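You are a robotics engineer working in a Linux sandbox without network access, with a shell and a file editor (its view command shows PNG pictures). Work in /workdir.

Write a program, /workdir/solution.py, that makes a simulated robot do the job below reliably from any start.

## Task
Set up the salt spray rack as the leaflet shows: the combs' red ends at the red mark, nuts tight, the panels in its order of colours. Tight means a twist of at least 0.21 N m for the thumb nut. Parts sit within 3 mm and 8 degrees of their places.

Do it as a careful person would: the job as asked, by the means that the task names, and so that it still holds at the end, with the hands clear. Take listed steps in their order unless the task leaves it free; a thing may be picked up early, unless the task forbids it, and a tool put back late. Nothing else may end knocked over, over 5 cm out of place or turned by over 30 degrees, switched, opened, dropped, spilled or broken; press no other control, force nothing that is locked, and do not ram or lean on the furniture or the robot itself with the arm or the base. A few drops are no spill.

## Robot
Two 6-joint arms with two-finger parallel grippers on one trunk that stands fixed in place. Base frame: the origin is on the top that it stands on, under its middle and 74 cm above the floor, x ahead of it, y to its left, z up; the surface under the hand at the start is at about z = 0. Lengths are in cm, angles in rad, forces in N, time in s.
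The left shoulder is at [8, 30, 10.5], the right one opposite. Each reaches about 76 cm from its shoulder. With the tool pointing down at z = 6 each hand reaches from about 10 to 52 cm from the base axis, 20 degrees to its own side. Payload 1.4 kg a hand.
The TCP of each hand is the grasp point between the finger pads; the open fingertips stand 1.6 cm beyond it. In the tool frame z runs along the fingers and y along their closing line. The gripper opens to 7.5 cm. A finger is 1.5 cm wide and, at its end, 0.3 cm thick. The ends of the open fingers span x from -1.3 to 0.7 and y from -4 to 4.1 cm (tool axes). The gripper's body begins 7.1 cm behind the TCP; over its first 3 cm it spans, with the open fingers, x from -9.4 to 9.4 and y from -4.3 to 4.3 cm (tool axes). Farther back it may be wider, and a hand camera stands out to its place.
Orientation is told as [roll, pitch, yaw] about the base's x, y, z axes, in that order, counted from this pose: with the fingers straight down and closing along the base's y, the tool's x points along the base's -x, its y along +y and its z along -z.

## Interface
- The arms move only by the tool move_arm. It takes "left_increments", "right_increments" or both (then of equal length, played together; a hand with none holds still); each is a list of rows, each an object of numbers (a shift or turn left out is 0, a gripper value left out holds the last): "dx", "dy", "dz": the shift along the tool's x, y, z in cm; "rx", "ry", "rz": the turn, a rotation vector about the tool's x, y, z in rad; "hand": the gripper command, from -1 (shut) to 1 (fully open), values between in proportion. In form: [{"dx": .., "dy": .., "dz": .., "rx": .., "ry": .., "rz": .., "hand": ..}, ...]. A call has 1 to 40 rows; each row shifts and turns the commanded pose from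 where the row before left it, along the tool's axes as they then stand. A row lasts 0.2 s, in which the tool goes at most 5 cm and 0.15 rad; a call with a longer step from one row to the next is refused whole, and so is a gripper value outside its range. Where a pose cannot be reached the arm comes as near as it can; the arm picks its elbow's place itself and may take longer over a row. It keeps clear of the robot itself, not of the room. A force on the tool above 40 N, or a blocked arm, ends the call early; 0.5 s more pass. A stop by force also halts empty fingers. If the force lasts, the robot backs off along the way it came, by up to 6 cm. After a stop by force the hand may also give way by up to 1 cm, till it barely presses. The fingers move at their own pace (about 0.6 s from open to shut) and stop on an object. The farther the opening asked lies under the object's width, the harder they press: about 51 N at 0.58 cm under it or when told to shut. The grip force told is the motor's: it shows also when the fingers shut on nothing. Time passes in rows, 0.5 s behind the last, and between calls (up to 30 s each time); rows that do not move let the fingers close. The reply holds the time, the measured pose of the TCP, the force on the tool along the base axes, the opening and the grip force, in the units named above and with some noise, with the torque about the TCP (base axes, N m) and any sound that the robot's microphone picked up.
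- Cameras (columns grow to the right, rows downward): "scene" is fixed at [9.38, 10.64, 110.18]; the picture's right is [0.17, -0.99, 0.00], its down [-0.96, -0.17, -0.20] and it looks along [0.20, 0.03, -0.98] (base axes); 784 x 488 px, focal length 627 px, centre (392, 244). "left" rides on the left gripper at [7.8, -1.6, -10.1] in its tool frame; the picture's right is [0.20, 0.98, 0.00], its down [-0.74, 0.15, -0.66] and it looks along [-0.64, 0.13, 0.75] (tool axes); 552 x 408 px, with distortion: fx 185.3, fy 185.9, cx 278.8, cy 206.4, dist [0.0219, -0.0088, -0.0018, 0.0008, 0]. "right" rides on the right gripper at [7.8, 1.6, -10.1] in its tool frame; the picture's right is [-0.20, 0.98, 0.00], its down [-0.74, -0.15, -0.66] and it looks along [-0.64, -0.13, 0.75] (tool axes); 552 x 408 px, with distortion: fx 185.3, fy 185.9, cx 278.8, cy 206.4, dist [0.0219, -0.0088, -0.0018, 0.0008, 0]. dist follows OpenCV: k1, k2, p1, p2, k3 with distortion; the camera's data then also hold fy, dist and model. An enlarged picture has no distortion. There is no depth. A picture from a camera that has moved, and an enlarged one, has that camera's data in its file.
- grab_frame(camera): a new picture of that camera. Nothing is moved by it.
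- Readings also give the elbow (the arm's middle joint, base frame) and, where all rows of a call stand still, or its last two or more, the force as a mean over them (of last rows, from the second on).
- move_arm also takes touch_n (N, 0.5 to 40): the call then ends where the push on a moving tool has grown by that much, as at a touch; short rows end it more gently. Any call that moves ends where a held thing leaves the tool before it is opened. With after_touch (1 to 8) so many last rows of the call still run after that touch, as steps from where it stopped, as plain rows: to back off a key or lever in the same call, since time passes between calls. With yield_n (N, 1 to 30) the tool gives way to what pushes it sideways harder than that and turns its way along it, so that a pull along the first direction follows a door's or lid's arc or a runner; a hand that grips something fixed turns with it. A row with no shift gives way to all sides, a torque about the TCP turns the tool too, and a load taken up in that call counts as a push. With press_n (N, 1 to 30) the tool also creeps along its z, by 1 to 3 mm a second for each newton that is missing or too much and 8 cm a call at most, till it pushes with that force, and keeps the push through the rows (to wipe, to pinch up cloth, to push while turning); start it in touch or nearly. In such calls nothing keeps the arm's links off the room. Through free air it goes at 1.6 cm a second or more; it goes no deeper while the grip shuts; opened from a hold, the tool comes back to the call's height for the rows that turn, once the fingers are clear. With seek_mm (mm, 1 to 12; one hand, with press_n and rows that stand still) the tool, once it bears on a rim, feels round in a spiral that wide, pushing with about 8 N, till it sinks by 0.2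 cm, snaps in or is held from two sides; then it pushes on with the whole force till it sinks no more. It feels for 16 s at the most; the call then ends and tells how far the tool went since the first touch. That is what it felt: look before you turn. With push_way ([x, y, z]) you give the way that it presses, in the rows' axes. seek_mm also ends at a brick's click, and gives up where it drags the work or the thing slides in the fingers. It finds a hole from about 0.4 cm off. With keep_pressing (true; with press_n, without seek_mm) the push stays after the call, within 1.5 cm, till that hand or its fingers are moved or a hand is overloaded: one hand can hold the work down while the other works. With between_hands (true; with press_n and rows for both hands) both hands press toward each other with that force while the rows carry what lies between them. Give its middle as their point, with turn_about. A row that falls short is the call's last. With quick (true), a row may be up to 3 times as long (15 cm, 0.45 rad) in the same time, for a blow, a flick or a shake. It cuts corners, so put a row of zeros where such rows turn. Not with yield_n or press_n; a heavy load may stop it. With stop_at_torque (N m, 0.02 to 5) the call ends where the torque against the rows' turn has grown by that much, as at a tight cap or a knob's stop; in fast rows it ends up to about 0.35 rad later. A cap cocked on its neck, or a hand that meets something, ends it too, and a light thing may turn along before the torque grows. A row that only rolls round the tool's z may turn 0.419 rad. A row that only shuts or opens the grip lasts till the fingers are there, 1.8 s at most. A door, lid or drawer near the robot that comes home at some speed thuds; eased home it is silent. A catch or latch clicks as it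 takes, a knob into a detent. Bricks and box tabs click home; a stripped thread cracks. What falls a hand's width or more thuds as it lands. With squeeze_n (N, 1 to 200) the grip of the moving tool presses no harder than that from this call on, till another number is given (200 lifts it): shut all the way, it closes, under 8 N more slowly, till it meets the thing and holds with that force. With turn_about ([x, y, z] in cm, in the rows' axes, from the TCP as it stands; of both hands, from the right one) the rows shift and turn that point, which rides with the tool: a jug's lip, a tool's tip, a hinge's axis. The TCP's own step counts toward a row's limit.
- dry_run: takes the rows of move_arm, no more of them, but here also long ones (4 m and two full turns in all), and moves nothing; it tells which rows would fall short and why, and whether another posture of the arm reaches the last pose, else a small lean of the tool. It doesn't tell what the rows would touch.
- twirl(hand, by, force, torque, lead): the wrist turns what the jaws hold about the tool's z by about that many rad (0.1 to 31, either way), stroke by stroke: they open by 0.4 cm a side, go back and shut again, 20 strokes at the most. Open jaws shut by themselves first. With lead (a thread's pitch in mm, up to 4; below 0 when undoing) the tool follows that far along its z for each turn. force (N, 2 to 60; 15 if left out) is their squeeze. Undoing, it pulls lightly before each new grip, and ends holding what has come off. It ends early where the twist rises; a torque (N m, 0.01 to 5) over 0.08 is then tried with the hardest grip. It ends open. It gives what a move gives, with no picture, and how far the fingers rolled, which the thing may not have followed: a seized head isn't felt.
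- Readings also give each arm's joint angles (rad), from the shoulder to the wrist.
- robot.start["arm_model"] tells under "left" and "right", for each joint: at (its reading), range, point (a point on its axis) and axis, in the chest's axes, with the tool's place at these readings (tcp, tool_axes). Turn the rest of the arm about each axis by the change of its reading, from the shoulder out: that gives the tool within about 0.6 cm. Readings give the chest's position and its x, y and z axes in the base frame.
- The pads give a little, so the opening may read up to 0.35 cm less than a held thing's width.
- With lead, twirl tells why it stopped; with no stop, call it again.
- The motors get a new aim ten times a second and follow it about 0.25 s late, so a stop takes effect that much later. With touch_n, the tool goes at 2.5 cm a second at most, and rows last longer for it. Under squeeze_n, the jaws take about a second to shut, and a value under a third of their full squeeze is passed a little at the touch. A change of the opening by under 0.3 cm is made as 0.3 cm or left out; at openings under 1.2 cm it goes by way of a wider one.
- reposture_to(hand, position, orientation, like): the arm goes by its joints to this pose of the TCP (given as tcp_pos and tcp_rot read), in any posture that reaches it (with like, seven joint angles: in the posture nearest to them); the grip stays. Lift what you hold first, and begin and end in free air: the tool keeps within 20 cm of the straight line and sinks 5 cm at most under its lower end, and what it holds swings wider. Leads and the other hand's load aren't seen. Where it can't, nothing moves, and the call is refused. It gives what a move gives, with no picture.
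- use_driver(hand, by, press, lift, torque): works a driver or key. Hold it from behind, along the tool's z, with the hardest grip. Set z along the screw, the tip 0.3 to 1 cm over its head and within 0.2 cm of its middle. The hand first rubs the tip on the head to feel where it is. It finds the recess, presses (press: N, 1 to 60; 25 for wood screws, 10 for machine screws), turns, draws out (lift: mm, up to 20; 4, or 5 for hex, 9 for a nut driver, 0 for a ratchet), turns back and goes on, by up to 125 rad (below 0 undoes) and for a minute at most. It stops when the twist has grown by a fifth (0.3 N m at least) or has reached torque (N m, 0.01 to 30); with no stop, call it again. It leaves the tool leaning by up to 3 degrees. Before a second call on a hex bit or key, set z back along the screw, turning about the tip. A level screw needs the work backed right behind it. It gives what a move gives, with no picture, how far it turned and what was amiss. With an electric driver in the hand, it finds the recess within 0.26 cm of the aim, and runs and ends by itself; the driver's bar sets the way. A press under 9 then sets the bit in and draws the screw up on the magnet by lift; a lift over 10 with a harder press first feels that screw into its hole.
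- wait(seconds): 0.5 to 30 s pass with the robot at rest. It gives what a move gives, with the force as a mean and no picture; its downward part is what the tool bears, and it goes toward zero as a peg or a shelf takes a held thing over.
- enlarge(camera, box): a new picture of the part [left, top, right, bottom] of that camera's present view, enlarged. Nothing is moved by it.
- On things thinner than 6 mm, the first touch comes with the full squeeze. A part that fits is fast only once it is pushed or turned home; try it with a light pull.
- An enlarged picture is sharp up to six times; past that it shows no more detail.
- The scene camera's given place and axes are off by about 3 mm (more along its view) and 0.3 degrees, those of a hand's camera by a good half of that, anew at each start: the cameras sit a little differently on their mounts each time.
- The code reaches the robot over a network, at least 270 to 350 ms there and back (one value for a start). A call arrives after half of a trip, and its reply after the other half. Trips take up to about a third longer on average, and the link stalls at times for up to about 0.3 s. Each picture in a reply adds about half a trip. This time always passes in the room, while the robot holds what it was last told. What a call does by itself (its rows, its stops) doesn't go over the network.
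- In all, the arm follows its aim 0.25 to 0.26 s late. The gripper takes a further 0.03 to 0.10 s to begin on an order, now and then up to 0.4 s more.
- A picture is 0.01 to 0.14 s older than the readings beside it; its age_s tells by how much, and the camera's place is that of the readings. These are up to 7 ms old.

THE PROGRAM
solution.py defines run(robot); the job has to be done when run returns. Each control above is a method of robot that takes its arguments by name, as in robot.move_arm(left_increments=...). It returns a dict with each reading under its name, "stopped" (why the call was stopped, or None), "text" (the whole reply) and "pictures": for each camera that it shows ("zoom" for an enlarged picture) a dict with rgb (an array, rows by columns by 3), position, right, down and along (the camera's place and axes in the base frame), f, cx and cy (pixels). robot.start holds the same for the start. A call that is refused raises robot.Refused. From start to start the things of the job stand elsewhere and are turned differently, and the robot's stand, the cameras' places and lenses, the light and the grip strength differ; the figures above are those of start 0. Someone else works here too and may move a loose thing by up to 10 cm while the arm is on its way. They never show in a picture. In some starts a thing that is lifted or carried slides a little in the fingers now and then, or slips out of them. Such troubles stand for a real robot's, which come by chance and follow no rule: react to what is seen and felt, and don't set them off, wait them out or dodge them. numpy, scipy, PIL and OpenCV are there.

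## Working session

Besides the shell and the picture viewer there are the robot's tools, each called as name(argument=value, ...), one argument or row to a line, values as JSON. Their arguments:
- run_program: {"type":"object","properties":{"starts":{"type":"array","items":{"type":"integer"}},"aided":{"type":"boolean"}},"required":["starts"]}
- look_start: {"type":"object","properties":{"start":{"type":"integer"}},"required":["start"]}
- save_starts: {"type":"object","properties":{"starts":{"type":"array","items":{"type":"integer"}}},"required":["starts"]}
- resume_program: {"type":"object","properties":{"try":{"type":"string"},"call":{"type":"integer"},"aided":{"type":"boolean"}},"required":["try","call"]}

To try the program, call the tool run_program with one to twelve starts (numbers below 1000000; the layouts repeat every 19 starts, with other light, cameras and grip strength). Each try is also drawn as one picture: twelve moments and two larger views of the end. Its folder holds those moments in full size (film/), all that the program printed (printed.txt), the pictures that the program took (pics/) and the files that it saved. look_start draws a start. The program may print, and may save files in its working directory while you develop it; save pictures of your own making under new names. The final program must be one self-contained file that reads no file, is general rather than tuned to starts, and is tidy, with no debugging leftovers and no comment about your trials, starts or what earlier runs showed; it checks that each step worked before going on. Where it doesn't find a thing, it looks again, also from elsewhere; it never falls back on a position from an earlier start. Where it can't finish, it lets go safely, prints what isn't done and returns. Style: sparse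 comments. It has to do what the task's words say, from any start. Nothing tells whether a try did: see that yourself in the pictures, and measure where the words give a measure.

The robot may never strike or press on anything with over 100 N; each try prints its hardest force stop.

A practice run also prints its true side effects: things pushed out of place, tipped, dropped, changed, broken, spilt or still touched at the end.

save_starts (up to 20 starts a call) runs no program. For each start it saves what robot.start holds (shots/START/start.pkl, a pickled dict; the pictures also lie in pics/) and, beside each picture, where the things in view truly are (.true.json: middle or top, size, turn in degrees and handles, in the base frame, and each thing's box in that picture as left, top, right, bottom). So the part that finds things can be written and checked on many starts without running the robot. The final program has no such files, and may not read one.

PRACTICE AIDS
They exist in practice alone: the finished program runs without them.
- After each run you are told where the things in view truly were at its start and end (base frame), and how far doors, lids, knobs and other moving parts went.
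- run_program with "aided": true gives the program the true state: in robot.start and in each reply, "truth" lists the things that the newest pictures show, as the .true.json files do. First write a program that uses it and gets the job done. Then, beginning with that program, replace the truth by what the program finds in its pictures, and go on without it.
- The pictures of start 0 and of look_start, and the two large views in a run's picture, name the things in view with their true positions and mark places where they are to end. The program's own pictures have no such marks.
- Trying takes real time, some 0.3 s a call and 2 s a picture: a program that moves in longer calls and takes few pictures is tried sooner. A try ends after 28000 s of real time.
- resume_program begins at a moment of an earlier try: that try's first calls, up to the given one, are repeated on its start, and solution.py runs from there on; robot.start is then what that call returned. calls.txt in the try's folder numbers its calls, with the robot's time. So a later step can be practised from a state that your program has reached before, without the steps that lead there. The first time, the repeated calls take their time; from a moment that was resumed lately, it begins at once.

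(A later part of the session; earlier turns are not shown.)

```bash
cd /workdir && cat src/p6_grips.py; cat dev/e31.py; cat dev/build.sh
```

```text
# ---------------------------------------------------------------- grips

class Handling:
    """How a part is held and set in: its grips (tool poses in its frame), and how deep and exact its seat is."""

    def __init__(self, shape, squeeze, depth, tolerance, relays):
        self.shape, self.squeeze, self.depth = shape, squeeze, depth
        self.tolerance = np.array(tolerance) * np.repeat([1, DEG], 3)
        self.relays = np.array([shape.rests[i] for i in relays])
        self.twins = rz(np.arange(0, 360, 15) * DEG) if shape.round else np.array(shape.twins)
        self.rows = []

    def add(self, frame, width, pitches, beyond, cost=0.0, per_pitch=0.3, final=180, skews=(0,)):
        """Grips that close along the frame's y, with its origin so far beyond the TCP.

        Those pitched by more than final cannot set the part in; skewed fingers turn it as they shut."""
        hand = arm_balls(0, min(width + 1.0, OPEN))
        hand = hand[hand[:, 4] == 6]
        for pitch, flip in itertools.product(pitches, (0,) if self.shape.round else (0, np.pi)):
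            G = ry(pitch * DEG) @ rz(flip) @ DOWN @ shift(z=-beyond)
            X = apply(frame @ G, hand[:, :3])
            if min(((X @ S[:, :3].T + S[:, 3]).max(1) - hand[:, 3]).min() for S in self.shape.solids) > 0.1:
                self.rows += [(frame @ G, frame @ rz(skew * DEG) @ G, width, width + abs(skew) / 25,
                               cost + per_pitch * abs(pitch) / 30 + abs(skew) / 7, 0 if abs(pitch) <= final else np.inf)
                              for skew in skews]
        self.grips, self.approaches, self.widths, self.spans, self.costs, self.final = map(np.array, zip(*self.rows))


def make_handling():
    comb = Handling(COMB, 200, 0.5, (0.07, 0.05, 0.12, 1.5, 0.4, 0.15), [0])
    for x in (-9, -6, -3, -1.5, 0, 1.5, 3, 6, 9):
        comb.add(shift(x, 0, 2.05), 1.2, range(-40, 41, 10), 0.7, 0.04 * x * x, 0.5, final=180 if abs(x) < 7 else -1)
    for x, k in itertools.product((-7, -3, 3, 7), (-1, 1)):
        comb.add(shift(x, 0, 1.6) @ rx(k * np.pi / 2), 3.2, range(-30, 31, 15), 1.35, 2 + 0.04 * x * x, final=-1)
    bar = Handling(BAR, 200, 2.5, (0.07, 0.07, 0.15, 1.2, 1.2, 1.5), [0])
    for y, pitch, (beyond, cost) in itertools.product((-2.6, -1.5, -0.75, 0, 0.75, 1.5, 2.6), range(-40, 41, 10), ((1.37, 0), (1.6, 0.6))):
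        bar.add(shift(y=y) @ rz(np.pi / 2), 2.0, [pitch], beyond + 0.55 * abs(np.tan(pitch * DEG)), cost + 0.3 * abs(y), 0.6,
                skews=(0,) if cost or abs(y) == 0.75 else (-25, 0, 25))
    for y in (-2, 0, 2):
        bar.add(shift(y=y) @ ry(np.pi / 2) @ rz(np.pi / 2), 1.0, range(-45, 46, 15), 1.2, 2, final=-1)
    nut = Handling(NUT, 200, 0.8, (0.05, 0.05, 0.12, 1.0, 1.0, 4), [0, 1, 2])
    nut.add(shift(z=1.1), 2.8, range(-180, 180, 15), 1.1, 0, 0.5, final=0)
    nut.add(shift(z=0.8) @ rx(np.pi / 2), 1.6, (0,), 1.0, 2, final=-1)
    cylinder = Handling(CYLINDER, 25, 0.55, (0.06, 0.06, 0.12, 1.0, 1.0, 4), [0])
    for z, cost in ((8.4, 0), (7, 0.2), (5.5, 0.5), (3, 1)):
        cylinder.add(shift(z=z), 2.9, range(-130, 131, 10), 0.3, cost, 0.2)
    funnel = Handling(FUNNEL, 15, 4.4, (0.2, 0.2, 0.25, 1.2, 1.2, 4), [1, 2])
    funnel.add(shift(z=7.4), 5.8, range(-180, 180, 5), 0.5, 0, 0.2)
    funnel.add(shift(z=1.8), 0.8, [k * p for k in (-1, 1) for p in range(80, 181, 20)], 0.9, 1, 0, final=-1)
    panel = Handling(PANEL, 200, 2.55, (0.06, 0.1, 0.15, 0.8, 1.0, 0.7), [])
    for y, z, cost in ((0, 8.7, 0), (1.1, 8.7, 0.1), (2.2, 8.7, 0.3), (2.8, 7.8, 1), (2.2, 7, 0.6), (2.2, 5, 1), (2.2, 2.5, 2),
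                       (0, 10, 9), (3.2, 9.6, 9), (3.5, 8, 9), (3.5, 6, 9)):
        for k in (-1, 1) if y else (1,):
            pitches = [p for p in range(-176, 180, 8) if np.sin(p * DEG) * -k * y / 3.5 + np.cos(p * DEG) * (z - 5) / 5 > 0.3]
            panel.add(shift(0, k * y, z) @ rz(np.pi / 2), 0.2, pitches, 0.7, cost, 0.2)
    panel.add(shift(z=9), 7.0, range(-50, 51, 10), 0.7, 14, 0.2)
    for z in (7.5, 8.7):
        panel.add(shift(z=z), 7.0, [k * p for k in (-1, 1) for p in range(20, 81, 10)], 1.35, 16, 0)
    for z, k, tilt in itertools.product((1.4, 3.2, 5, 6.8, 8.6), (-90, 90), (-20, 0, 20)):
        panel.add(shift(z=z), 7.0, [k + tilt], 1.66 + 0.6 * abs(np.tan(tilt * DEG)), 14 + abs(tilt) / 10, 0, final=180 if z > 6 else -1)
    hidden = -apply(inv(panel.grips), grid([0], [0], (0, 5)))[..., 0]  # its foot and middle, behind the fingers
    panel.costs += 6 * ramp(hidden, np.array([3, 2.2]), np.array([6.5, 3.8])).max(1) * (panel.widths < 1)
    return {h.shape: h for h in (comb, bar, nut, cylinder, funnel, panel)}


HANDLING = make_handling()
BACK, LET_GO = 3.5, 0.6
Place = namedtuple("Place", "parent pose depth")
Way = namedtuple("Way", "cost arm family twin opening")


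class Slot:
    """A panel's place: in line with the slots of both combs as these sit in their grooves, and with the studs."""

    def __init__(self, world, x):
        self.world, self.parent, self.depth, self.x = world, world.base, HANDLING[PANEL].depth, x

    @property
    def pose(self):
        combs, bars = (np.array([t.local[:2, 3] for t in self.world.all(shape)]) for shape in (COMB, BAR))
        a, b = np.clip(combs[np.argsort(-combs[:, 1]), 0], -0.15, 0.15)
        y = np.clip((combs[:, 1].mean() + 2 * bars[:, 1].mean()) / 3, STUD_Y - 0.12, STUD_Y + 0.05)
        return shift(self.x + (a + b) / 2, y, PLATE + 0.8) @ rz((b - a) / (GROOVES[0] - GROOVES[1])) @ ry(LEAN)


def frame_of(place):
    return place.parent.pose @ place.pose if place.parent else place.pose


def lift_for(place):
    return (place.depth + 1.2) * frame_of(place)[:3, 2] if place.parent else 3 * UP


def lift_of(thing):
    """The shift that takes a thing clear of where it lies."""
    if isinstance(thing.parent, Thing):
        return (HANDLING[thing.shape].depth + 1.2) * thing.pose[:3, 2] * np.sign(thing.pose[2, 2])
    return 3 * UP


def strain(arm, T, lift):
    """Joint angles at, behind and above tool poses, and a cost for nearness to limits and for a low camera."""
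    q, room = arm.reach(np.stack([T, T @ shift(z=-BACK), shift(*lift) @ T]))
    room, height = room.min(0), T[..., 2, :3] @ arm.camera.local[:3, 3]
    return q, np.where(room > 0.03, 1.2 * ramp(room, 0.3, 0.03) + 1.5 * ramp(height, 8, 0), np.inf)


class Planner:
    """Finds the next move that brings a part toward its place: directly, by way of a rest or from hand to hand.

    A plan is its cost, the first grip and what is then to be done with the part."""

    def __init__(self, world, thing, chance):
        self.world, self.thing, self.chance = world, thing, chance
        self.handling = HANDLING[thing.shape]
        self.grips = self.handling.grips.copy()
        self.holder = thing.parent if isinstance(thing.parent, Arm) else None
        if self.holder:
            self.grips[self.holder.family] = inv(thing.local)
        self.rooms = {arm: Room(world, arm, without=thing, partner=REST) for arm in world.arms}

    def ways(self, arm, pose, grips, spans, costs, lift, gaps, limit):
        """For each grip the cheapest way to use it on the part at a pose; costs only rank the grips."""
        families = np.flatnonzero(np.isfinite(costs))
        q, cost = strain(arm, (pose @ self.handling.twins)[:, None] @ grips[families], lift)
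        rank = (cost + costs[families] - 0.4 * RNG.gumbel(size=cost.shape)).ravel()
        j, i = np.unravel_index(np.argsort(rank)[:min(limit, np.isfinite(rank).sum())], cost.shape)
        found = {}
        for gap, extra in gaps if len(i) else ():
            opening = np.minimum(spans[families[i]] + gap, OPEN)
            clear = np.min([self.rooms[arm].clearance(Q[j, i], 1.5, opening) for Q in q], 0)
            clear += 0.2 * (arm is self.holder) * (families[i] == arm.family)
            tight = 2 * ramp(clear, 1.0, 0.1) + 2 * ramp(self.rooms[arm].own_gap(q[0][j, i], opening), 2.0, 0.2)
            total = cost[j, i] + extra + tight + self.chance * RNG.uniform(size=len(i))
            for k in np.flatnonzero(clear > 0.08):
                way = Way(total[k], arm, families[i[k]], j[k], opening[k])
                found[way.family] = min(way, found.get(way.family, way), key=first)
        return found

    def taking(self, arm, pose, costs, lift, limit):
        return self.ways(arm, pose, self.handling.approaches, self.handling.spans, costs, lift, ((2.0, 0), (1.1, 0.8)), limit)

    def leaving(self, arm, pose, costs, lift, limit):
        return self.ways(arm, pose, self.grips, self.handling.widths, costs, lift, ((LET_GO, 0),), limit)

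    def costs(self, ways):
        costs = self.handling.costs + np.inf
        costs[list(ways)] = [w.cost + self.handling.costs[w.family] for w in ways.values()]
        return costs

    def starts(self, arm, costs, limit):
        if self.holder:
            return {arm.family: Way(0.0, arm, arm.family, 0, 0)} if arm is self.holder else {}
        return self.taking(arm, self.thing.pose, costs, lift_of(self.thing), limit)

    def plan(self, place):
        arms, h = self.world.arms, self.handling
        target, lift, options = frame_of(place), lift_for(place), [(np.inf, None, None)]
        for limit in (200, 500, 1500):
            ends = {arm: self.leaving(arm, target, h.costs + h.final, lift, limit) for arm in arms}
            if self.holder:
                only = np.where(np.arange(len(h.costs)) == self.holder.family, h.final, np.inf)
                ends[self.holder].update(self.leaving(self.holder, target, only, lift, limit))
            for arm in arms:
                options += [(start.cost + ends[arm][f].cost + h.costs[f], start, (place, h.twins[ends[arm][f].twin]))
                            for f, start in self.starts(arm, self.costs(ends[arm]), limit // 2).items() if f in ends[arm]]
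            if min(options, key=first)[0] > 6:
                starts = {arm: self.starts(arm, h.costs, limit) for arm in arms}
                options += self.relays(starts, ends, limit // 6)
                if min(options, key=first)[0] > 14 and self.thing.shape is not NUT:
                    for giver, taker in (arms, arms[::-1]):
                        options += self.handovers(starts[giver], ends[taker], 30 * limit)
                        if len(options) == 1 and limit > 200:
                            options += self.handovers(starts[giver], self.givers(taker, ends[giver]), 30 * limit)
            if len(options) > 1:
                return min(options, key=first)
        return None

    def aside(self, point):
        """A plan to put the part down well away from a point; one in hand may have to be let go a little above the table."""
        starts = {arm: self.starts(arm, self.handling.costs, 400) for arm in self.world.arms}
        for height in (0, 0.5, 1.2) if self.holder else (0,):
            options = [(cost + extra + 8 * ramp(norm(frame_of(place)[:2, 3] - point[:2]), 18, 5), start, (place, rest @ twin))
                       for extra, place, rest in self.stopovers([starts], point, height)
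                       for cost, start, twin in self.settings(starts, place, rest, 60)]
            if options:
                return min(options, key=first)
        return None

    def draw(self, ways, size):
        costs = self.costs(ways)
        odds = np.exp(-0.7 * (costs - costs.min()))
        families = RNG.choice(len(costs), size, p=odds / odds.sum())
        return families, costs[families], RNG.integers(len(self.handling.twins), size=size)

    def holders(self):
        """Slots and sockets in which the part can wait, with what that costs."""
        world, shape = self.world, self.thing.shape
        places = []
        if shape is PANEL:
            places = [(4, Slot(world, x)) for x in SLOTS]
            places += [(8, Place(world.block, shift(x, 0, 0.6), 2.0)) for x in BLOCK_SLOTS]
        if shape is FUNNEL:
            places = [(3, Place(world.all(STAND)[0], shift(x, 0, 1.0), 3.8)) for x in (-4.5, 4.5)]
        taken = [t.pose[:3, 3] for t in world.all(shape) if t.known and not isinstance(t.parent, Arm)]
        return [(cost, place, np.eye(4)) for cost, place in places
                if place.parent.known and all(norm(frame_of(place)[:3, 3] - p) > 2 for p in taken)]

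    def stopovers(self, sides, avoid=None, height=0):
        """Places to put the part down that promise to suit the grips of all these sides."""
        h, balls, count = self.handling, self.thing.shape.balls, 700
        if not len(h.relays):
            return self.holders()
        y = np.clip(RNG.normal(size=count) * RNG.choice([10, 35], count), self.world.table[0] + 12, self.world.table[1] - 12)
        spots = shift(RNG.uniform(8, 50, count), y, height) @ rz(RNG.uniform(0, 2 * np.pi, count))
        rests = h.relays[RNG.integers(len(h.relays), size=count)]
        X = apply(spots @ rests, balls[:, :3])
        gap = self.rooms[self.world.arms[0]].gaps(X, balls[:, 3], 3.0)
        free = (gap > 1.5) & (X[..., 0].min(1) > 0) & (np.abs(X[..., 1]).max(1) < 75)
        for point, distance in [(arm.root, 9) for arm in self.world.arms] + [(avoid, 12)] * (avoid is not None):
            free &= norm(X[..., :2] - point[:2], axis=2).min(1) > distance
        spots, rests, crowding = spots[free], rests[free], ramp(gap[free], 3, 1.5)
        guess = crowding
        for side in sides:
            least = np.full(len(spots), np.inf)
            for arm, ways in side.items():
                if ways and len(spots):
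                    families, costs, twins = self.draw(ways, (len(spots), 20))
                    T = (spots @ rests)[:, None] @ h.twins[twins] @ self.grips[families]
                    least = np.minimum(least, (strain(arm, T, 3 * UP)[1] + costs).min(1))
            guess = guess + least
        return self.holders() + [(3 + crowding[k], Place(None, spots[k], 0.0), rests[k])
                                 for k in np.argsort(guess)[:min(8, np.isfinite(guess).sum())]]

    def settings(self, starts, place, rest, limit):
        h = self.handling
        for arm, ways in starts.items():
            costs = self.costs(ways) + (h.final if place.parent else 0)
            for family, way in self.leaving(arm, frame_of(place) @ rest, costs, lift_for(place), limit).items():
                yield way.cost + costs[family], ways[family], h.twins[way.twin]

    def relays(self, starts, ends, limit):
        for extra, place, rest in self.stopovers([starts, ends]):
            down = min(self.settings(starts, place, rest, limit), key=first, default=None)
            up = [way.cost + self.costs(ways)[family] for arm, ways in ends.items() if down and ways for family, way
                  in self.taking(arm, frame_of(place) @ rest, self.costs(ways), lift_for(place), limit).items()]
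            if up:
                yield extra + down[0] + min(up), down[1], (place, rest @ down[2])

    def givers(self, arm, ends):
        """Grips from which an arm can pass the part on."""
        ways = {f: Way(0.0, arm, f, 0, 0) for f in range(len(self.grips))}
        return {way.family: way._replace(cost=cost) for _ in range(4) for cost, way, _ in self.handovers(ways, ends, 6000)}

    def handovers(self, starts, ends, count):
        if not starts or not ends:
            return
        giver, taker, h = next(iter(starts.values())).arm, next(iter(ends.values())).arm, self.handling
        (a, cost_a, _), (b, cost_b, twins) = self.draw(starts, count), self.draw(ends, count)
        Q = RNG.uniform([0.4, -0.6, -0.8, -1.6, -1.0, -1.7], [1.4, 0.7, 1.0, -0.25, 1.0, 1.7], (count, 6))
        A = giver.true_tool(Q * [-giver.side, 1, 1, 1, 1, 1])
        B = A @ inv(self.grips[a]) @ h.twins[twins] @ h.approaches[b]
        (qa, strain_a), (qb, strain_b) = strain(giver, A, 0 * UP), strain(taker, B, 0 * UP)
        cost = cost_a + cost_b + 0.5 * (strain_a + strain_b) + ramp(A[:, 2, 3], 20, 40)
        k = RNG.permutation(np.flatnonzero(np.isfinite(cost) & (A[:, 2, 3] > 14) & (h.spans == h.widths)[b]))[:count // 12]
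        if not len(k):
            return
        opening = np.minimum(h.widths[b[k]] + 2.0, OPEN)
        give, take, clear = self.rooms[giver], self.rooms[taker], np.full(len(k), 2.0)
        for i, j in ((0, 0), (0, 1), (1, 0)):
            n = np.flatnonzero(clear > 0.5)
            X = give.points(giver.true_frames(qa[i, k[n]]), h.widths[a[k[n]]] + 1.2)
            Y = take.points(taker.true_frames(qb[j, k[n]]), opening[n])
            clear[n] = np.minimum.reduce([clear[n], between(X, give.balls[:, 3], Y, take.balls[:, 3]),
                                          X[..., 2].min(1) - 6, Y[..., 2].min(1) - 6]) if len(n) else 0
        total = 8 + cost[k] + 3 * ramp(clear, 2, 0.5)
        for n in [n for n in np.argsort(total) if clear[n] > 0.5][:8]:
            i, carried = k[n], apply(A[k[n]] @ inv(self.grips[a[k[n]]]), h.shape.balls[:, :3])
            alone = [Room(self.world, arm, self.thing, partner=REST * [0, 3, 1, 1, 1, 1]).clearance(q[:2, i], 2.0).min()
                     for arm, q in ((giver, qa), (taker, qb))]
            if min(*alone, give.gaps(carried[None], h.shape.balls[:, 3], 2.0)[0]) > 1.5:
                yield total[n], starts[a[i]], (A[i], Way(0.0, taker, b[i], twins[i], opening[n]))


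def next_move(world, parts, place, fixed, chance):
    """A thing and a plan for it: the handiest of some equal parts, or else a loose thing that is in the way."""
    held = [arm.held for arm in world.arms if arm.held]
    if held and held[0] not in parts:
        return held[0], Planner(world, held[0], chance).aside(held[0].last[:3, 3])
    parts = held or [t for t in parts if t.known]
    plans = [(thing, plan) for thing in parts if (plan := Planner(world, thing, chance).plan(place))]
    if plans:
        return min(plans, key=lambda p: p[1][0])
    if held:
        return held[0], Planner(world, held[0], chance).aside(held[0].last[:3, 3])
    points = np.array([t.pose[:3, 3] for t in parts] + [frame_of(place)[:3, 3]])
    loose = [(norm(points - t.pose[:3, 3], axis=1).min(), t) for t in world.known()
             if t.shape in HANDLING and t.parent is None and t not in parts + fixed]
    for distance, other in sorted(loose, key=first)[:3]:
        pose, other.local = other.local, None
        helps = distance < 18 and any(Planner(world, thing, chance).plan(place) for thing in parts)
        other.local = pose
        if helps and (plan := Planner(world, other, chance).aside(pose[:3, 3])):
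            return other, plan
    return parts[0], Planner(world, parts[0], chance).aside(parts[0].pose[:3, 3])
def run(robot):
    job = begin(robot); w = job.world
    job.persist(job.survey); job.persist(job.colour_order); job.fit_all(COMB)
    def pose(self):
        combs = np.array([t.local[:2, 3] for t in w.all(COMB)])
        a, b = np.clip(combs[np.argsort(-combs[:, 1]), 0], -0.15, 0.15)
        return shift(self.x + (a + b) / 2, STUD_Y, PLATE + 0.8) @ rz((b - a) / (GROOVES[0] - GROOVES[1])) @ ry(LEAN)
    Slot.pose = property(pose)
    rng = np.random.default_rng(int(abs(robot.start['left_tcp_pos'][0]) * 1e4)); dropped = set(); pick = Job.pick
    def dropping(self, thing, way):
        from_block = thing.parent is w.block
        pick(self, thing, way)
        if thing.shape is PANEL and from_block and thing not in dropped:
            dropped.add(thing); arm = way.arm; room = Room(w, arm)
            slot = Slot(w, SLOTS[job.order.index(thing)]); plan = Planner(w, thing, 0.2).plan(slot); k = rng.integers(0, 8)
            if plan and k:
                where, how = plan[2]
                goal = where if isinstance(how, Way) else frame_of(where) @ shift(z=where.depth + 3) @ how @ inv(thing.local)
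                arm.resync(); arm.follow(room.paced(room.route(arm.q, arm.reach(goal)[0]))[:k])
            log('DROP', thing, k, thing.pose[:3, 3] - thing.last[:3, 3])
            try: arm.open(1.3)
            except Trouble: pass
            arm.shut(200)
            raise Trouble('dropped')
    Job.pick = dropping
    n = [0]; rec = Job.recover; dl = Job.deliver
    class Skip(Exception): pass
    def recover(self):
        n[0] += 1
        if n[0] > 5: raise Skip
        rec(self)
    def deliver(self, parts, place):
        n[0] = 0
        try: dl(self, parts, place); log('DONE', parts[0], n[0])
        except (Skip, Trouble):
            log('SKIPPED', parts[0]); print('skipped', parts[0], _R.n); n[0] = 0; self.placed[parts[0]] = place
            if any(a.held for a in self.arms): raise SystemExit
    Job.recover, Job.deliver = recover, deliver
    try:
        job.fit_panels(); n[0] = 0
        job.inspect()
        good = [p for p in job.order if p.parent is job.base]
        for p in good[1:4:2]:
            slot = Slot(w, SLOTS[job.order.index(p)]); log('BEFORE', p, job.offset(p, slot)[:3, 3])
            plan = Planner(w, p, 0.2).plan(slot)
            try: job.carry_out(p, plan)
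            except Trouble: rec(job)
        job.inspect()
        for p in good: log('AFTER', p, job.offset(p, Slot(w, SLOTS[job.order.index(p)]))[:3, 3] if p.known else None)
    except (SystemExit, Skip): print('exit', _R.n)
#!/bin/bash
cd /workdir/src; cat p[0-9]_*.py > /tmp/t.py
cp /tmp/t.py /workdir/dev/src_copy.txt
if [ -n "$1" ]; then cat /tmp/t.py /workdir/dev/harness.py /workdir/dev/$1 > /workdir/solution.py; fi
```

```bash
cd /workdir && cat src/p1_arm.py
```

```text
# ---------------------------------------------------------------- arms

DOWN = ry(np.pi)
LINKS = [(2, 0, 0), (0, 0, 26.4), (24.5, 0, 6), (0, 0, -7.4), (0, 0, 0)]
AXES = [2, 1, 1, 1, 0, 2]
FLANGE = shift(-4.4, 0, -16.63) @ DOWN
LOW = np.array([-2.4, -1.45, -1.4, -3.0, -1.4, -1.98])
HIGH = np.array([2.4, 1.98, 1.41, -0.09, 1.4, 1.98])
FRICTION = np.array([0.55, 1.1, 0.9, 0.95, 0.75, 0.8]) * DEG
LEVERS = np.array([32.0, 35, 30, 22, 15, 9])
OPEN = 7.5
REST = np.array([0, -0.5, 0.15, -0.14, 0, 0])


class Arm:
    def __init__(self, robot, name):
        self.robot, self.name = robot, name
        self.side = 1 if name == "left" else -1
        self.root = np.array([6.0, 30.0 * self.side, 10.5])
        self.held = self.family = None
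        self.travel, self.errors = np.zeros(6), np.zeros(24)
        self.q = None
        self.read(robot.start)
        self.command, self.synced, self.barred = self.q.copy(), False, []
        self.lag_fit = np.zeros((6, 4))
        self.lag_fit[:, 1] = FRICTION
        self.lag_cov = np.tile(np.diag([0.15, 0.3, 0.5, 0.4]) ** 2 * DEG ** 2, (6, 1, 1))
        self.boost = np.zeros((2, 6))

    def frames(self, q):
        F = [shift(*self.root) @ rz(q[..., 0])]
        for j, link in enumerate(LINKS, 1):
            F.append(F[-1] @ shift(*link) @ turn(AXES[j], q[..., j]))
        return np.stack(F + [F[-1] @ FLANGE], -3)

    def tool(self, q):
        return self.frames(q)[..., 6, :, :]

    def jacobian(self, q):
        """Twist of the tool, in its own axes, for each joint."""
        F = inv(self.tool(q)) @ self.frames(q)[:6]
        axes = F[np.arange(6), :3, AXES]
        return np.vstack([np.cross(F[:, :3, 3], axes).T, axes.T])

    def solve(self, T):
        W = T @ inv(FLANGE)
        w = W[..., :3, 3] - self.root
        swing = np.arctan2(w[..., 1], w[..., 0])
        M = rz(-swing) @ W
        pitch = np.arctan2(M[..., 0, 2], M[..., 2, 2])
        pitch = np.where(pitch > 2.2, pitch - 2 * np.pi, pitch)
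        lean, roll = -np.arcsin(np.clip(M[..., 1, 2], -1, 1)), np.arctan2(M[..., 1, 0], M[..., 1, 1])
        r, z = np.hypot(w[..., 0], w[..., 1]) - 2 + 7.4 * np.sin(pitch), w[..., 2] + 7.4 * np.cos(pitch)
        upper, fore = 26.4, np.hypot(24.5, 6)
        bend = np.arccos(np.clip((r * r + z * z - upper ** 2 - fore ** 2) / (2 * upper * fore), -1, 1))
        shoulder = np.arctan2(r, z) - np.arctan2(fore * np.sin(bend), upper + fore * np.cos(bend))
        elbow = bend - np.arctan2(24.5, 6)
        q = np.stack([swing, shoulder, elbow, pitch - shoulder - elbow, lean, roll], -1)
        return q, np.minimum(bend - 0.45, (np.hypot(w[..., 0], w[..., 1]) - 6) / 20)

    @staticmethod
    def loads(q):
        """Rough gravity moment on each joint, 1 being a large one."""
        level, pitch = q[..., 1] + q[..., 2], q[..., 1:4].sum(-1)
        wrist = -0.8 * np.sin(pitch)
        elbow = 0.82 * np.cos(level) + 0.2 * np.sin(level) + 0.5 * wrist
        side = -0.35 * np.sin(q[..., 4]) * np.cos(pitch)
        return np.stack([0 * side, 0.88 * np.sin(q[..., 1]) + 0.6 * elbow, elbow, wrist, side, 0 * side], -1)

    def true_angles(self, q):
        offset, sag, play, _ = self.errors.reshape(4, 6)
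        return q + offset + play + sag * self.loads(q)

    def mounting(self):
        return shift(*self.root) @ twist(self.errors[18:]) @ shift(*-self.root)

    def true_frames(self, q):
        return self.mounting() @ self.frames(self.true_angles(q))

    def true_tool(self, q=None):
        return self.true_frames(self.q if q is None else q)[..., 6, :, :]

    def reach(self, T):
        """Readings at which the tool truly has these poses, and how far inside the limits they lie."""
        true, room = self.solve(inv(self.mounting()) @ T)
        q = 2 * true - self.true_angles(true)
        q += true - self.true_angles(q)
        return q, np.where(self.bars(q), -1, np.minimum(room, np.minimum(q - LOW, HIGH - q).min(-1)))

    def bars(self, Q):
        """Which postures are close to one that the robot has kept from."""
        close = np.zeros(Q.shape[:-1], bool)
        for q in self.barred:
            close |= norm((Q - q) * LEVERS, axis=-1) < min(3.0, 0.7 * norm((self.q - q) * LEVERS))
        return close

    def read(self, reply):
        n, s = self.name, self.side
        a = self.angles = list(reply[n + "_joint angles"])
        q = np.array([-s * a[0], a[1], a[3] - np.pi / 2, a[4] - np.pi / 2, s * (a[5] - np.pi / 2), s * a[6]])
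        roll, pitch, yaw = reply[n + "_tcp_rot"]
        T = shift(*reply[n + "_tcp_pos"]) @ rz(yaw) @ ry(pitch) @ rx(roll) @ DOWN
        self.note(q, T)
        self.width = reply[n + "_width"]
        self.force, self.torque = np.array(reply[n + "_force"]), np.array(reply[n + "_ft_torque"])

    def note(self, q, T):
        weight = np.array([80.0] * 3 + [1100.0] * 3)
        J = self.jacobian(q) * weight[:, None]
        q = q + np.linalg.solve(J.T @ J + 1e6 * np.eye(6), J.T @ (untwist(inv(self.tool(q)) @ T) * weight))
        if self.q is not None:
            self.travel += np.abs(q - self.q)
        self.q = q

    def lag_terms(self, q, way):
        load = self.loads(q)
        return np.stack([np.ones(6), way * np.ones(6), load, np.abs(load) * way], 1)

    def lag(self, q, way):
        """How far the command must lead each joint to move it that way (0: to leave it at rest)."""
        return (self.lag_terms(q, way) * self.lag_fit).sum(1)

    def learn_lag(self, way, moved):
        terms = self.lag_terms(self.q, way)
        for j in np.flatnonzero(moved):
            P = self.lag_cov[j] + np.diag([0.03, 0.03, 0, 0]) ** 2 * DEG ** 2
            gain = P @ terms[j] / (terms[j] @ P @ terms[j] + (0.18 * DEG) ** 2)
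            miss = self.command[j] - self.q[j] - terms[j] @ self.lag_fit[j]
            self.lag_fit[j] += gain * np.clip(miss, -DEG, DEG)
            self.lag_cov[j] = P - np.outer(gain, terms[j] @ P)

    def play(self, commands, opening=None, **options):
        """Sends joint commands as rows; raises Stopped if the robot ends them early."""
        steps, last = [], self.command
        for goal in np.clip(commands, LOW - 0.04, HIGH + 0.04):
            for n in itertools.count(1):
                Q = np.linspace(last, goal, n + 1)
                T = self.tool(Q)
                D = np.array([untwist(d) for d in inv(T[:-1]) @ T[1:]])
                if norm(D[:, :3], axis=1).max() < 4.5 and norm(D[:, 3:], axis=1).max() < 0.145:
                    break
            steps += zip(Q[1:], D)
            last = goal
        for i in range(0, len(steps), 40):
            Q, D = zip(*steps[i:i + 40])
            rows = [dict(zip(("dx", "dy", "dz", "rx", "ry", "rz"), map(float, d))) for d in D]
            if np.abs(Q - self.command).max() > 3 * DEG:
                self.rehearse(rows, Q)
            if opening is not None:
                rows[0]["hand"] = float(np.clip(2 * opening / OPEN - 1, -1, 1))
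            reply = self.robot.move_arm(**{self.name + "_increments": rows}, **options)
            self.read(reply)
            self.command = Q[-1]
            if reply["stopped"]:
                self.command, self.synced = self.q.copy(), False
                raise Stopped(f"the {self.name} arm was stopped: {reply['stopped']}")

    def rehearse(self, rows, Q):
        text = self.robot.dry_run(**{self.name + "_increments": rows})["text"]
        if short := re.search(r"fall short: row (\d+)", text):
            self.synced = False
            if "would meet" in text:
                self.barred = self.barred[-7:] + [Q[min(int(short[1]), len(Q) - 1)]]
            raise Barred(f"the {self.name} arm would fall short")

    def open(self, opening):
        self.play([self.command], min(opening, OPEN))

    def shut(self, squeeze):
        self.play([self.command], 0, squeeze_n=squeeze)

    def resync(self):
        """Where the commanded pose is in doubt, makes it known again by naming the present one."""
        if self.synced:
            return
        q = np.clip(self.q + self.lag(self.q, 0), LOW - 0.04, HIGH + 0.04)
        T = self.tool(q)
        turns = Rotation.from_matrix((T @ DOWN)[:3, :3]).as_euler("xyz")
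        try:
            self.read(self.robot.reposture_to(hand=self.name, position=T[:3, 3].tolist(), orientation=turns.tolist(),
                                              like=self.angles))
            self.command, self.synced = q, True
        except self.robot.Refused:
            pass

    def follow(self, path, learn=True, **options):
        """Runs along joint waypoints, leading each joint by its friction and easing into the end."""
        path = list(np.vstack([self.q, path]))
        while np.abs(path[-1] - path[-2]).max() > 0.7 * DEG:
            path.insert(-1, 0.35 * path[-2] + 0.65 * path[-1])
        way, run, commands = np.zeros(6), np.zeros(6), []
        for before, after in zip(path, path[1:]):
            step = after - before
            run = np.where(step * run < 0, step, run + step)
            new = np.clip(run / (0.25 * DEG), -1, 1)
            if np.abs(new - way).max() > 0.8:
                commands.append(before + self.lag(before, new))
            way = new
            commands.append(after + self.lag(after, way))
        self.play(commands, **options)
        if learn and np.abs(self.q - path[-1]).max() > 2.5 * DEG:
            self.synced = False
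        elif learn:
            self.learn_lag(way, np.abs(run) > 1.2 * DEG)

    def relax(self, opening=None):
        self.play([self.q + self.lag(self.q, 0)], opening)

    def lowering(self, q, points, depth):
        """A turn of the shoulder alone that lowers some points of the tool; one joint cannot stray sideways."""
        levers = apply(inv(self.frames(q)[0]) @ self.tool(q), points)[:, 0] - LINKS[0][0]
        return np.eye(6)[1] * depth / max(levers.min(), 0.6 * levers.mean())

    def wiggle(self, angle):
        self.play(self.command + np.outer([1, 1, -1, -1, -1, 0], np.eye(6)[5] * angle))

    def nudge(self, change):
        """Moves joints by fractions of a degree with short pulses."""
        q, way = self.q, np.sign(change) * (np.abs(change) > 0.03 * DEG)
        slot = ((way > 0).astype(int), np.arange(6))
        pulse = q + self.lag(q, way) + way * (self.boost[slot] + 1.4 * np.abs(change))
        self.play([pulse, pulse, q + change + self.lag(q, 0)])
        short = np.abs(way) * (change - (self.q - q)) * way
        self.boost[slot] = np.clip(self.boost[slot] + 0.9 * np.clip(short, -0.4 * DEG, 0.3 * DEG), -0.6 * DEG, 0.9 * DEG)

    def settle(self, goal, frame, tolerance, tries=8):
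        """Brings a frame that rides on the tool within tolerance of where the goal angles put it."""
        target = self.tool(goal) @ frame
        for attempt in range(tries + 1):
            self.resync()
            error = untwist(inv(self.tool(self.q) @ frame) @ target) / tolerance
            if np.abs(error).max() < 1 or attempt == tries:
                return np.abs(error).max()
            J = adjoint(inv(frame)) @ self.jacobian(self.q) / tolerance[:, None]
            for joints in ([3, 4, 5], [0, 3, 4, 5], [0, 1, 3, 4, 5], [0, 2, 3, 4, 5], [0, 1, 2, 3, 4, 5]):
                change = np.zeros(6)
                A = J[:, joints]
                change[joints] = np.linalg.solve(A.T @ A + np.eye(len(joints)) * (0.3 / DEG) ** 2, A.T @ error)
                if np.abs(error - J @ change).max() < 0.65:
                    break
            if np.abs(self.q + change - goal).max() > 4 * DEG:
                change = np.clip(goal, LOW, HIGH) - self.q
            if np.abs(change).max() > 1.0 * DEG:
                self.follow([self.q + change])
            else:
                self.nudge(change)
```

```bash
cd /workdir && cat src/p4_world.py
```

```text
# ---------------------------------------------------------------- what is known

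LEEWAYS = (1, 3, 8)


class Thing:
    """Something with an uncertain pose, kept relative to the table, an arm or another thing."""

    def __init__(self, shape, slot, parent=None, local=None):
        self.shape, self.slot, self.parent, self.local = shape, slot, parent, local
        self.colour, self.misses, self.sightings, self.last, self.home = None, 0, 0, None, (None, None)
        self.cast, self.tints = np.zeros(2), np.zeros((6, 4))

    def __str__(self):
        return f"{self.colour} panel" if self.colour else self.shape.name

    @property
    def pose(self):
        if self.local is None:
            raise Trouble(f"the {self} is lost")
        if isinstance(self.parent, Arm):
            return self.parent.true_tool() @ self.local
        return self.parent.pose @ self.local if self.parent else self.local

    @property
    def known(self):
        return self.local is not None and (not isinstance(self.parent, Thing) or self.parent.known)


class World:
    """A Kalman filter over the arms' reading errors, the cameras' places and the things' poses."""
    PLAY = np.array([0.22, 0.2, 0.2, 0.25, 0.25, 0.25]) * DEG
    IN_SLOT = spread([0.03, 0.1, 0.02], [0.2, 2, 0.5])

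    def __init__(self, robot):
        self.robot = robot
        self.arms = [Arm(robot, "left"), Arm(robot, "right")]
        slots = (np.arange(6) + 6 * i for i in itertools.count())
        for arm in self.arms:
            arm.slot = np.concatenate([next(slots) for _ in range(4)])
        shapes = (LEAFLET, BASE, BLOCK, FUNNEL, CYLINDER, COMB, NUT, BAR, STAND, PANEL)
        self.things = [Thing(s, next(slots)) for s in shapes for _ in range(s.count)]
        self.leaflet, self.base, self.block = self.things[:3]
        self.cameras = {name: Thing(None, next(slots)) for name in ("scene", "left", "right")}
        self.P = np.zeros((next(slots)[0],) * 2)
        self.table = [-30.0, 42.0]
        self.surveyed = self.passing = False
        self.cells = grid(np.arange(0, 60, 4.0), np.arange(-88, 90, 4.0), [1.0])
        self.interest = np.ones(len(self.cells))
        for panel, x in zip(self.all(PANEL), BLOCK_SLOTS):
            self.put(panel, self.block, shift(x, 0, 0.6), self.IN_SLOT)
        for name, arm in (("scene", None), ("left", self.arms[0]), ("right", self.arms[1])):
            camera = self.cameras[name]
            camera.name, camera.lens = name, Lens(robot.start["pictures"][name])
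            if arm:
                camera.mount = inv(arm.tool(arm.q)) @ camera.lens.given
                self.put(camera, arm, camera.mount, spread(0.18, 0.2))
                offsets, sags = np.array([0.7, 0.7, 0.9, 3, 3, 3]) * DEG, np.array([0, 0.6, 0.6, 0.6, 0.6, 0]) * DEG
                self.P[arm.slot, arm.slot] = np.r_[offsets, sags, self.PLAY, [1.5] * 3, [0.35 * DEG] * 3] ** 2
                self.update(self.locate(arm)[1][:3], np.zeros(3), 0.5 ** 2 * np.eye(3))
                arm.camera = camera
            else:
                self.put(camera, None, camera.lens.given, spread([0.3, 0.3, 0.7], 0.3))

    def all(self, shape):
        return [t for t in self.things if t.shape is shape]

    def known(self):
        return [t for t in self.things if t.known]

    def children(self, parent):
        return [t for t in self.things if t.parent is parent and t.local is not None]

    def other(self, arm):
        return self.arms[arm is self.arms[0]]

    def put(self, thing, parent, local, C):
        thing.parent, thing.local, thing.misses = parent, local, 0
        self.P[thing.slot] = self.P[:, thing.slot] = 0
        self.loosen(thing, C)

    def loosen(self, thing, C):
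        self.P[np.ix_(thing.slot, thing.slot)] += C

    def locate(self, node):
        """A pose, and how it depends on the filter's state."""
        H = np.zeros((6, len(self.P)))
        if node is None:
            return np.eye(4), H
        if isinstance(node, Arm):
            T, J = node.true_tool(), node.jacobian(node.true_angles(node.q))
            H[:, node.slot] = np.hstack([J, J * node.loads(node.q), J, adjoint(inv(T) @ shift(*node.root))])
            return T, H
        T, H = self.locate(node.parent)
        H = adjoint(inv(node.local)) @ H
        H[:, node.slot] += np.eye(6)
        return T @ node.local, H

    def relative(self, thing, to):
        (A, Ha), (B, Hb) = self.locate(to), self.locate(thing)
        M = inv(A) @ B
        return M, Hb - adjoint(inv(M)) @ Ha

    def attach(self, thing, parent):
        self.age()
        thing.local, H = self.relative(thing, parent)
        thing.parent = parent
        self.P[thing.slot] = H @ self.P
        self.P[:, thing.slot] = self.P @ H.T

    def age(self):
        """Play in the joints is forgotten as they move."""
        for arm in self.arms:
            keep, slot = np.exp(-arm.travel / 0.8), arm.slot[12:18]
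            arm.errors[12:18] *= keep
            self.P[slot] *= keep[:, None]
            self.P[:, slot] *= keep
            self.P[slot, slot] += (1 - keep ** 2) * self.PLAY ** 2 + np.minimum(0.4 * arm.travel, 0.1 * DEG) ** 2
            arm.travel[:] = 0

    def surprise(self, H, z, R):
        return z @ np.linalg.solve(H @ self.P @ H.T + R, z)

    def update(self, H, z, R):
        K = np.linalg.solve(H @ self.P @ H.T + R, H @ self.P).T
        self.P = self.P - K @ H @ self.P
        self.P = (self.P + self.P.T) / 2
        change = K @ z
        for arm in self.arms:
            arm.errors = arm.errors + change[arm.slot]
        for thing in self.things + list(self.cameras.values()):
            if thing.local is not None:
                thing.local = thing.local @ twist(change[thing.slot])

    def snapshot(self):
        nodes = self.things + list(self.cameras.values())
        return self.P.copy(), [a.errors.copy() for a in self.arms], [(t, t.parent, t.local) for t in nodes]

    def restore(self, snapshot):
        self.P = snapshot[0].copy()
        for arm, errors in zip(self.arms, snapshot[1]):
            arm.errors = errors.copy()
        for thing, parent, local in snapshot[2]:
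            thing.parent, thing.local = parent, local

    @staticmethod
    def on_table(shape, pose, shifts, yaw):
        """The spread of something that can only slide and turn on the table."""
        A = adjoint(inv(pose) @ shift(*pose[:3, 3]))
        C = A @ spread([shifts, shifts, shape.lift], [0.1, 0.1, yaw]) @ A.T
        if shape.round:
            C[5], C[:, 5], C[5, 5] = 0, 0, 1e-6
        return C

    def slack(self, thing, leeway=1.0):
        """How far a thing may be from where it was left without being sought anew."""
        if thing.parent is None:
            extent = norm(np.ptp(np.vstack(thing.shape.corners), axis=0))
            return leeway ** 2 * self.on_table(thing.shape, thing.pose, 0.25, 40 / extent ** 1.2)
        if isinstance(thing.parent, Arm):
            A = adjoint(inv(thing.local) @ shift(z=0.8))
            rock = leeway if thing.shape is FUNNEL else 0.4 * min(leeway, 1)  # the pads keep the other parts square
            return A @ spread([0.2 * leeway, 0.04 * min(leeway, 1), 0.2 * leeway], [rock, 3 * leeway, rock]) @ A.T
        return leeway ** 2 * spread(0.1, 0.8)

    def balls(self, arm, q):
        B = arm_balls(arm.side, arm.width)
        F = arm.true_frames(q)[B[:, 4].astype(int)]
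        return np.c_[apply(F, B[:, None, :3])[:, 0], B[:, 3:]]

    def cover(self, camera, but=(), pose=None):
        back = inv(camera.pose if pose is None else pose)
        shapes = [(t.shape, back @ t.pose, 0.08) for t in self.known() if t not in but]
        balls = [np.c_[np.linspace((0, 0, 3), (-24, 0, 60), 16), np.full(16, 4.5)]]
        for arm in self.arms:
            balls.append(np.c_[np.linspace(arm.root - 7 * UP, arm.root + 2 * UP, 3), np.full(3, 5.0)])
            B = self.balls(arm, arm.q)
            if camera.parent is arm:
                tool = inv(camera.local)
                shapes += [(FINGER, tool @ k @ shift(y=arm.width / 2), 0.18) for k in (np.eye(4), MIRROR)]
                shapes.append((PALM, tool, 0.3))
                B = B[B[:, 4] < 2] if pose is None else B[:0]
            balls.append(B[:, :4] + [0, 0, 0, 0.3])
        balls = np.vstack(balls)
        return Cover(shapes, np.c_[apply(back, balls[:, :3]), balls[:, 3]])

    # ------------------------------------------------------------ looking

    def shoot(self, camera, around=None):
        """A picture, enlarged around some points if they are given."""
        if around is None:
            data = self.robot.grab_frame(camera=camera.name)["pictures"][camera.name]
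        else:
            wide = camera.lens
            U = np.clip(wide.pixels(apply(inv(camera.pose), around)), 0, wide.size)
            size = wide.size * np.clip((np.ptp(U, axis=0) / wide.size).max(), 0.22, 1)
            corner = np.clip((U.min(0) + U.max(0) - size) / 2, 0, wide.size - size)
            frame = np.r_[corner, corner + size].astype(int).tolist()
            data = self.robot.enlarge(camera=camera.name, box=frame)["pictures"]["zoom"]
        picture = Picture(data, camera)
        if camera.parent:
            camera.parent.note(camera.parent.q, picture.given @ inv(camera.mount))
        self.age()
        return picture

    def observe(self, picture, thing, leeways=(1,), least=0.5):
        """Refines a thing's pose. True if it is there, False if it is not, None if the picture cannot tell."""
        M, H = self.relative(thing, picture.eye)
        if not picture.may_show(apply(M, thing.shape.spots[:, :3])):
            return None
        C, cover = 2 * H @ self.P @ H.T + spread(0.03, 0.1), self.cover(picture.eye, [thing])
        fit = Fit(picture, thing.shape, M, C, cover)
        enough, granted = 0.7 * fit.points, 0
        for leeway in leeways:
            if fit.points >= 25 and fit.quality < 0.8:
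                wider = max((Fit(picture, thing.shape, M, C + self.slack(thing, leeway), cover, coarse)
                             for coarse in ((0, 4) if picture.focal[0] > 300 else (0,))), key=lambda f: f.quality * (f.points >= enough))
                if wider.points >= enough and wider.quality > max(fit.quality + 0.12, 0.62):
                    fit, granted = wider, leeway
        self.loosen(thing, self.slack(thing, granted))
        if fit.points < 25:
            return None
        if fit.quality < least:
            in_view = picture.distortion is not None or picture.shows(picture.pixels(apply(M, thing.shape.spots[:, :3]))).mean() > 0.5
            return False if in_view and fit.points > 0.4 * fit.contour.whole and fit.contrast < 0.35 else None
        A = adjoint(shift(*fit.contour.X.mean(0)))
        R = fit.noise + A @ spread(0.012 + min(0.001, 0.8 / picture.focal[0]) * np.median(fit.contour.Y[:, 2]), 0.1) @ A.T
        if self.surprise(H, fit.shifted, R) > 22:
            if fit.quality < 0.62:
                return None
            self.loosen(thing, self.slack(thing, 0.3))
            R = R * max(1, self.surprise(H, fit.shifted, R) / 16)
        self.update(H, fit.shifted, R)
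        thing.misses, thing.sightings = 0, thing.sightings + 1
        for patch, total in zip(thing.shape.patches, thing.tints):
            total += picture.tint(apply(fit.M, patch), cover)
        return True

    def bearings(self, picture):
        """Roughly fixes a hand camera's pose by everything known in its picture."""
        camera, H = self.locate(picture.eye)
        C = H @ self.P @ H.T
        if np.trace(C[3:, 3:]) < (1.0 * DEG) ** 2:
            return
        parts = [(t, Contour(picture, t.shape, inv(camera) @ t.pose, self.cover(picture.eye, [t]))) for t in self.known()]
        parts = [(c.Y, c.U, c.N, c.colour) for _, c in parts if len(c.X)]
        if parts:
            Y, U, N, colour = map(np.concatenate, zip(*parts))
            J = pixel_jacobian(picture, np.eye(4), Y)
            d = align(picture, U, N, colour, J, 1.5 * C + spread(0.2, 0.2))
            J = (J * N[..., None]).sum(1)[colour > 0]
            self.update(H, -d, inv(J.T @ J / max(len(J), 50) + 0.01 * inv(C)) + spread(0.3, 0.3))

    def review(self, picture, things=None, handled=None):
        """Observes known things; those that are not where they were are sought nearby, or forgotten."""
        before = self.snapshot()
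        self.bearings(picture)
        seen = {t: self.observe(picture, t, LEEWAYS if t is handled else (1,)) for t in things or self.things if t.known}
        missed = [t for t, there in seen.items() if there is False and t.parent is None]
        if len(missed) > max(2, list(seen.values()).count(True)):
            self.restore(before)
            return {}
        for thing in missed:
            pose, misses = thing.local, thing.misses
            thing.last, thing.local = pose, None
            if not self.search(picture, thing, within=14):
                thing.local, thing.misses = pose, misses
                self.doubt(thing)
        return seen

    def doubt(self, thing):
        thing.misses += 1
        if thing.misses > 1:
            self.forget(thing)

    def forget(self, thing):
        thing.last, thing.parent, thing.local = thing.pose, None, None
        self.interest += 0.05 + 8 * np.exp(-(norm(self.cells[:, :2] - thing.last[:2, 3], axis=1) / 10) ** 2)

    def over_table(self, X):
        return (X[:, 0] > -9) & (X[:, 0] < 64) & (X[:, 1] > self.table[0] - 2) & (X[:, 1] < self.table[1] + 2)

    def measure_table(self, picture):
        X = grid(np.arange(0, 50, 2.0), np.arange(-110, 110, 2.0), [0])
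        Y = apply(inv(picture.eye.pose), X)
        U = picture.pixels(Y)
        bare = (Y[:, 2] > 0.6 * norm(Y, axis=1)) & picture.shows(U) & (picture.sample(picture.maps, SOLID, U) < 0.3)
        ys = X[:110, 1][bare.reshape(-1, 110).sum(0) > 5]
        self.table = [min([self.table[0], *ys]), max([self.table[1], *ys])]

    @staticmethod
    def overlaps(shape, pose, things):
        X = apply(pose, shape.spots[shape.spots[:, 4] > 0, :3])
        others = [(FIXTURES, X)] + [(t.shape, apply(inv(t.pose), X)) for t in things]
        return any(np.mean((Y @ S[:, :3].T + S[:, 3]).max(1) < 0.15) > 0.2 for other, Y in others for S in other.solids)

    def search(self, picture, thing, within=None):
        """Seeks a thing whose place is not known, anywhere or within a distance of its last place."""
        def allowed(X):
            return self.over_table(X) & (within is None or norm(X[:, :2] - thing.last[:2, 3], axis=1) < within + extent)

        panels = self.children(thing) if thing is self.block else []
        slots = [BLOCK_SLOTS[self.all(PANEL).index(p)] for p in panels]
        shape = make_block(slots) if panels else thing.shape
        body, extent = shape.spots[shape.spots[:, 4] > 0, :3], norm(shape.spots[:, :2], axis=1).max()
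        camera, H = self.locate(picture.eye)
        rivals = [t for t in self.known() if t.sightings > 2 or thing is not self.block]
        cover, fits = self.cover(picture.eye), []
        for usual, rest in zip([True] + [False] * 3, shape.rests):
            found = [c for c in candidates(picture, camera, shape, rest, cover, allowed) if allowed(apply(c[1], body)).all()]
            for score, pose in found[:4 if usual else 3]:
                A = adjoint(inv(pose) @ camera) @ H
                C = self.on_table(shape, pose, 0.7, 1.5 * shape.pitch / DEG) + A @ self.P @ A.T + spread(0.03, 0.1)
                fit = Fit(picture, shape, inv(camera) @ pose, C, cover)
                quality, contrast = (0.42, 0.15) if panels else (0.62 if usual and within is None else 0.72, 0.3)
                if (fit.points > 30 and fit.quality > quality and fit.contrast > contrast
                        and fit.points > 0.45 * fit.contour.whole and not self.overlaps(shape, camera @ fit.M, rivals)):
                    away = 0 if thing.last is None else min(norm((pose - thing.last)[:2, 3]), 12)
                    fits.append((fit.quality + 0.3 * fit.contrast + 0.2 * score + 0.1 * usual - 0.008 * away, pose, fit))
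        for _, pose, fit in sorted(fits, key=lambda f: -f[0])[:2]:
            before = self.snapshot()
            self.put(thing, None, pose, self.on_table(shape, pose, 3.0, 20))
            self.update(self.relative(thing, picture.eye)[1], fit.shifted, 2 * fit.noise + spread(0.1, 0.3))
            if len(panels) == len(BLOCK_SLOTS) and thing.last is not None and thing.last[:2, 0] @ pose[:2, 0] < 0:
                self.put(thing, None, thing.local @ rz(np.pi), self.on_table(shape, thing.local @ rz(np.pi), 0.3, 1))
            for panel, x in zip(panels, slots):
                self.put(panel, thing, shift(x, 0, 0.6), self.IN_SLOT)
                panel.tints[:] = 0
            seen = [self.observe(picture, panel) for panel in panels]
            if seen.count(True) >= min(len(panels), 4) and False not in seen:
                thing.sightings = 1
                for other in self.known() if panels else ():
                    if other.parent is None and other is not thing and self.overlaps(other.shape, other.pose, [thing]):
                        self.forget(other)
                return True
            self.restore(before)
        return False

    def vacant(self, thing):
        """Whether the slot or seat where a part last stood is free."""
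        parent, local = thing.home
        return isinstance(parent, Thing) and parent.known and not any(
            t.shape is thing.shape and norm((t.local - local)[:3, 3]) < 1 for t in self.children(parent))

    def search_home(self, picture, thing):
        if thing.shape is PANEL or not self.vacant(thing):
            return False
        (parent, local), before = thing.home, self.snapshot()
        self.put(thing, parent, local, spread(0.1, 1.5))
        if self.observe(picture, thing, least=0.72):
            return True
        self.restore(before)
        return False

    def search_tipped(self, views, panel):
        """Seeks a lost panel in several views: in its last slot, or leaning or lying anywhere near."""
        (parent, local), options = panel.home, []
        homes = [parent.pose @ local] if self.vacant(panel) else []
        for pose in homes + Tipping([t for t in self.known() if t.shape is not LEAFLET], panel.last[:3, 3]).best(views, panel.last):
            for C in (spread(0.3, 4), spread(0.1, 1.5), spread(0.05, 0.5)):
                fits, weight, pull = [fit for view in views if (fit := view.fit(pose, C)).points > 30], inv(C), np.zeros(6)
                for fit in fits:
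                    W = inv(fit.noise + spread(0.05, 0.5)) * fit.quality ** 2
                    weight, pull = weight + W, pull + W @ fit.shifted
                pose = pose @ twist(np.linalg.solve(weight, pull))
            share = sum(fit.quality * fit.points for fit in fits) / (sum(fit.points for fit in fits) + 60)
            if len(fits) > 1 and share > 0.62:
                options.append((share + 0.4 * np.mean([view.scores(pose[None], 0.15) for view in views]), pose))
        if not options:
            return False
        pose = max(options, key=first)[1]
        if homes and moved(PANEL, pose, homes[0]) < 0.9:
            self.put(panel, parent, inv(parent.pose) @ pose, spread(0.1, 1.5))
        else:
            self.put(panel, None, pose, spread(0.2, 2))
        return True

    def search_all(self, picture):
        failed = set()
        for thing in self.things:
            if thing.local is None and not self.search_home(picture, thing):
                if thing.shape not in failed and not self.search(picture, thing):
                    failed.add(thing.shape)
        Y = apply(inv(picture.eye.pose), self.cells)
        clear = (Y[:, 2] > 2) & picture.shows(picture.pixels(Y), 20)
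        clear[clear] = ~self.cover(picture.eye).hides(Y[clear])
        self.interest[clear] *= 1 - 0.8 * ramp(picture.focal[0] / norm(Y[clear], axis=1), 2, 8)
```

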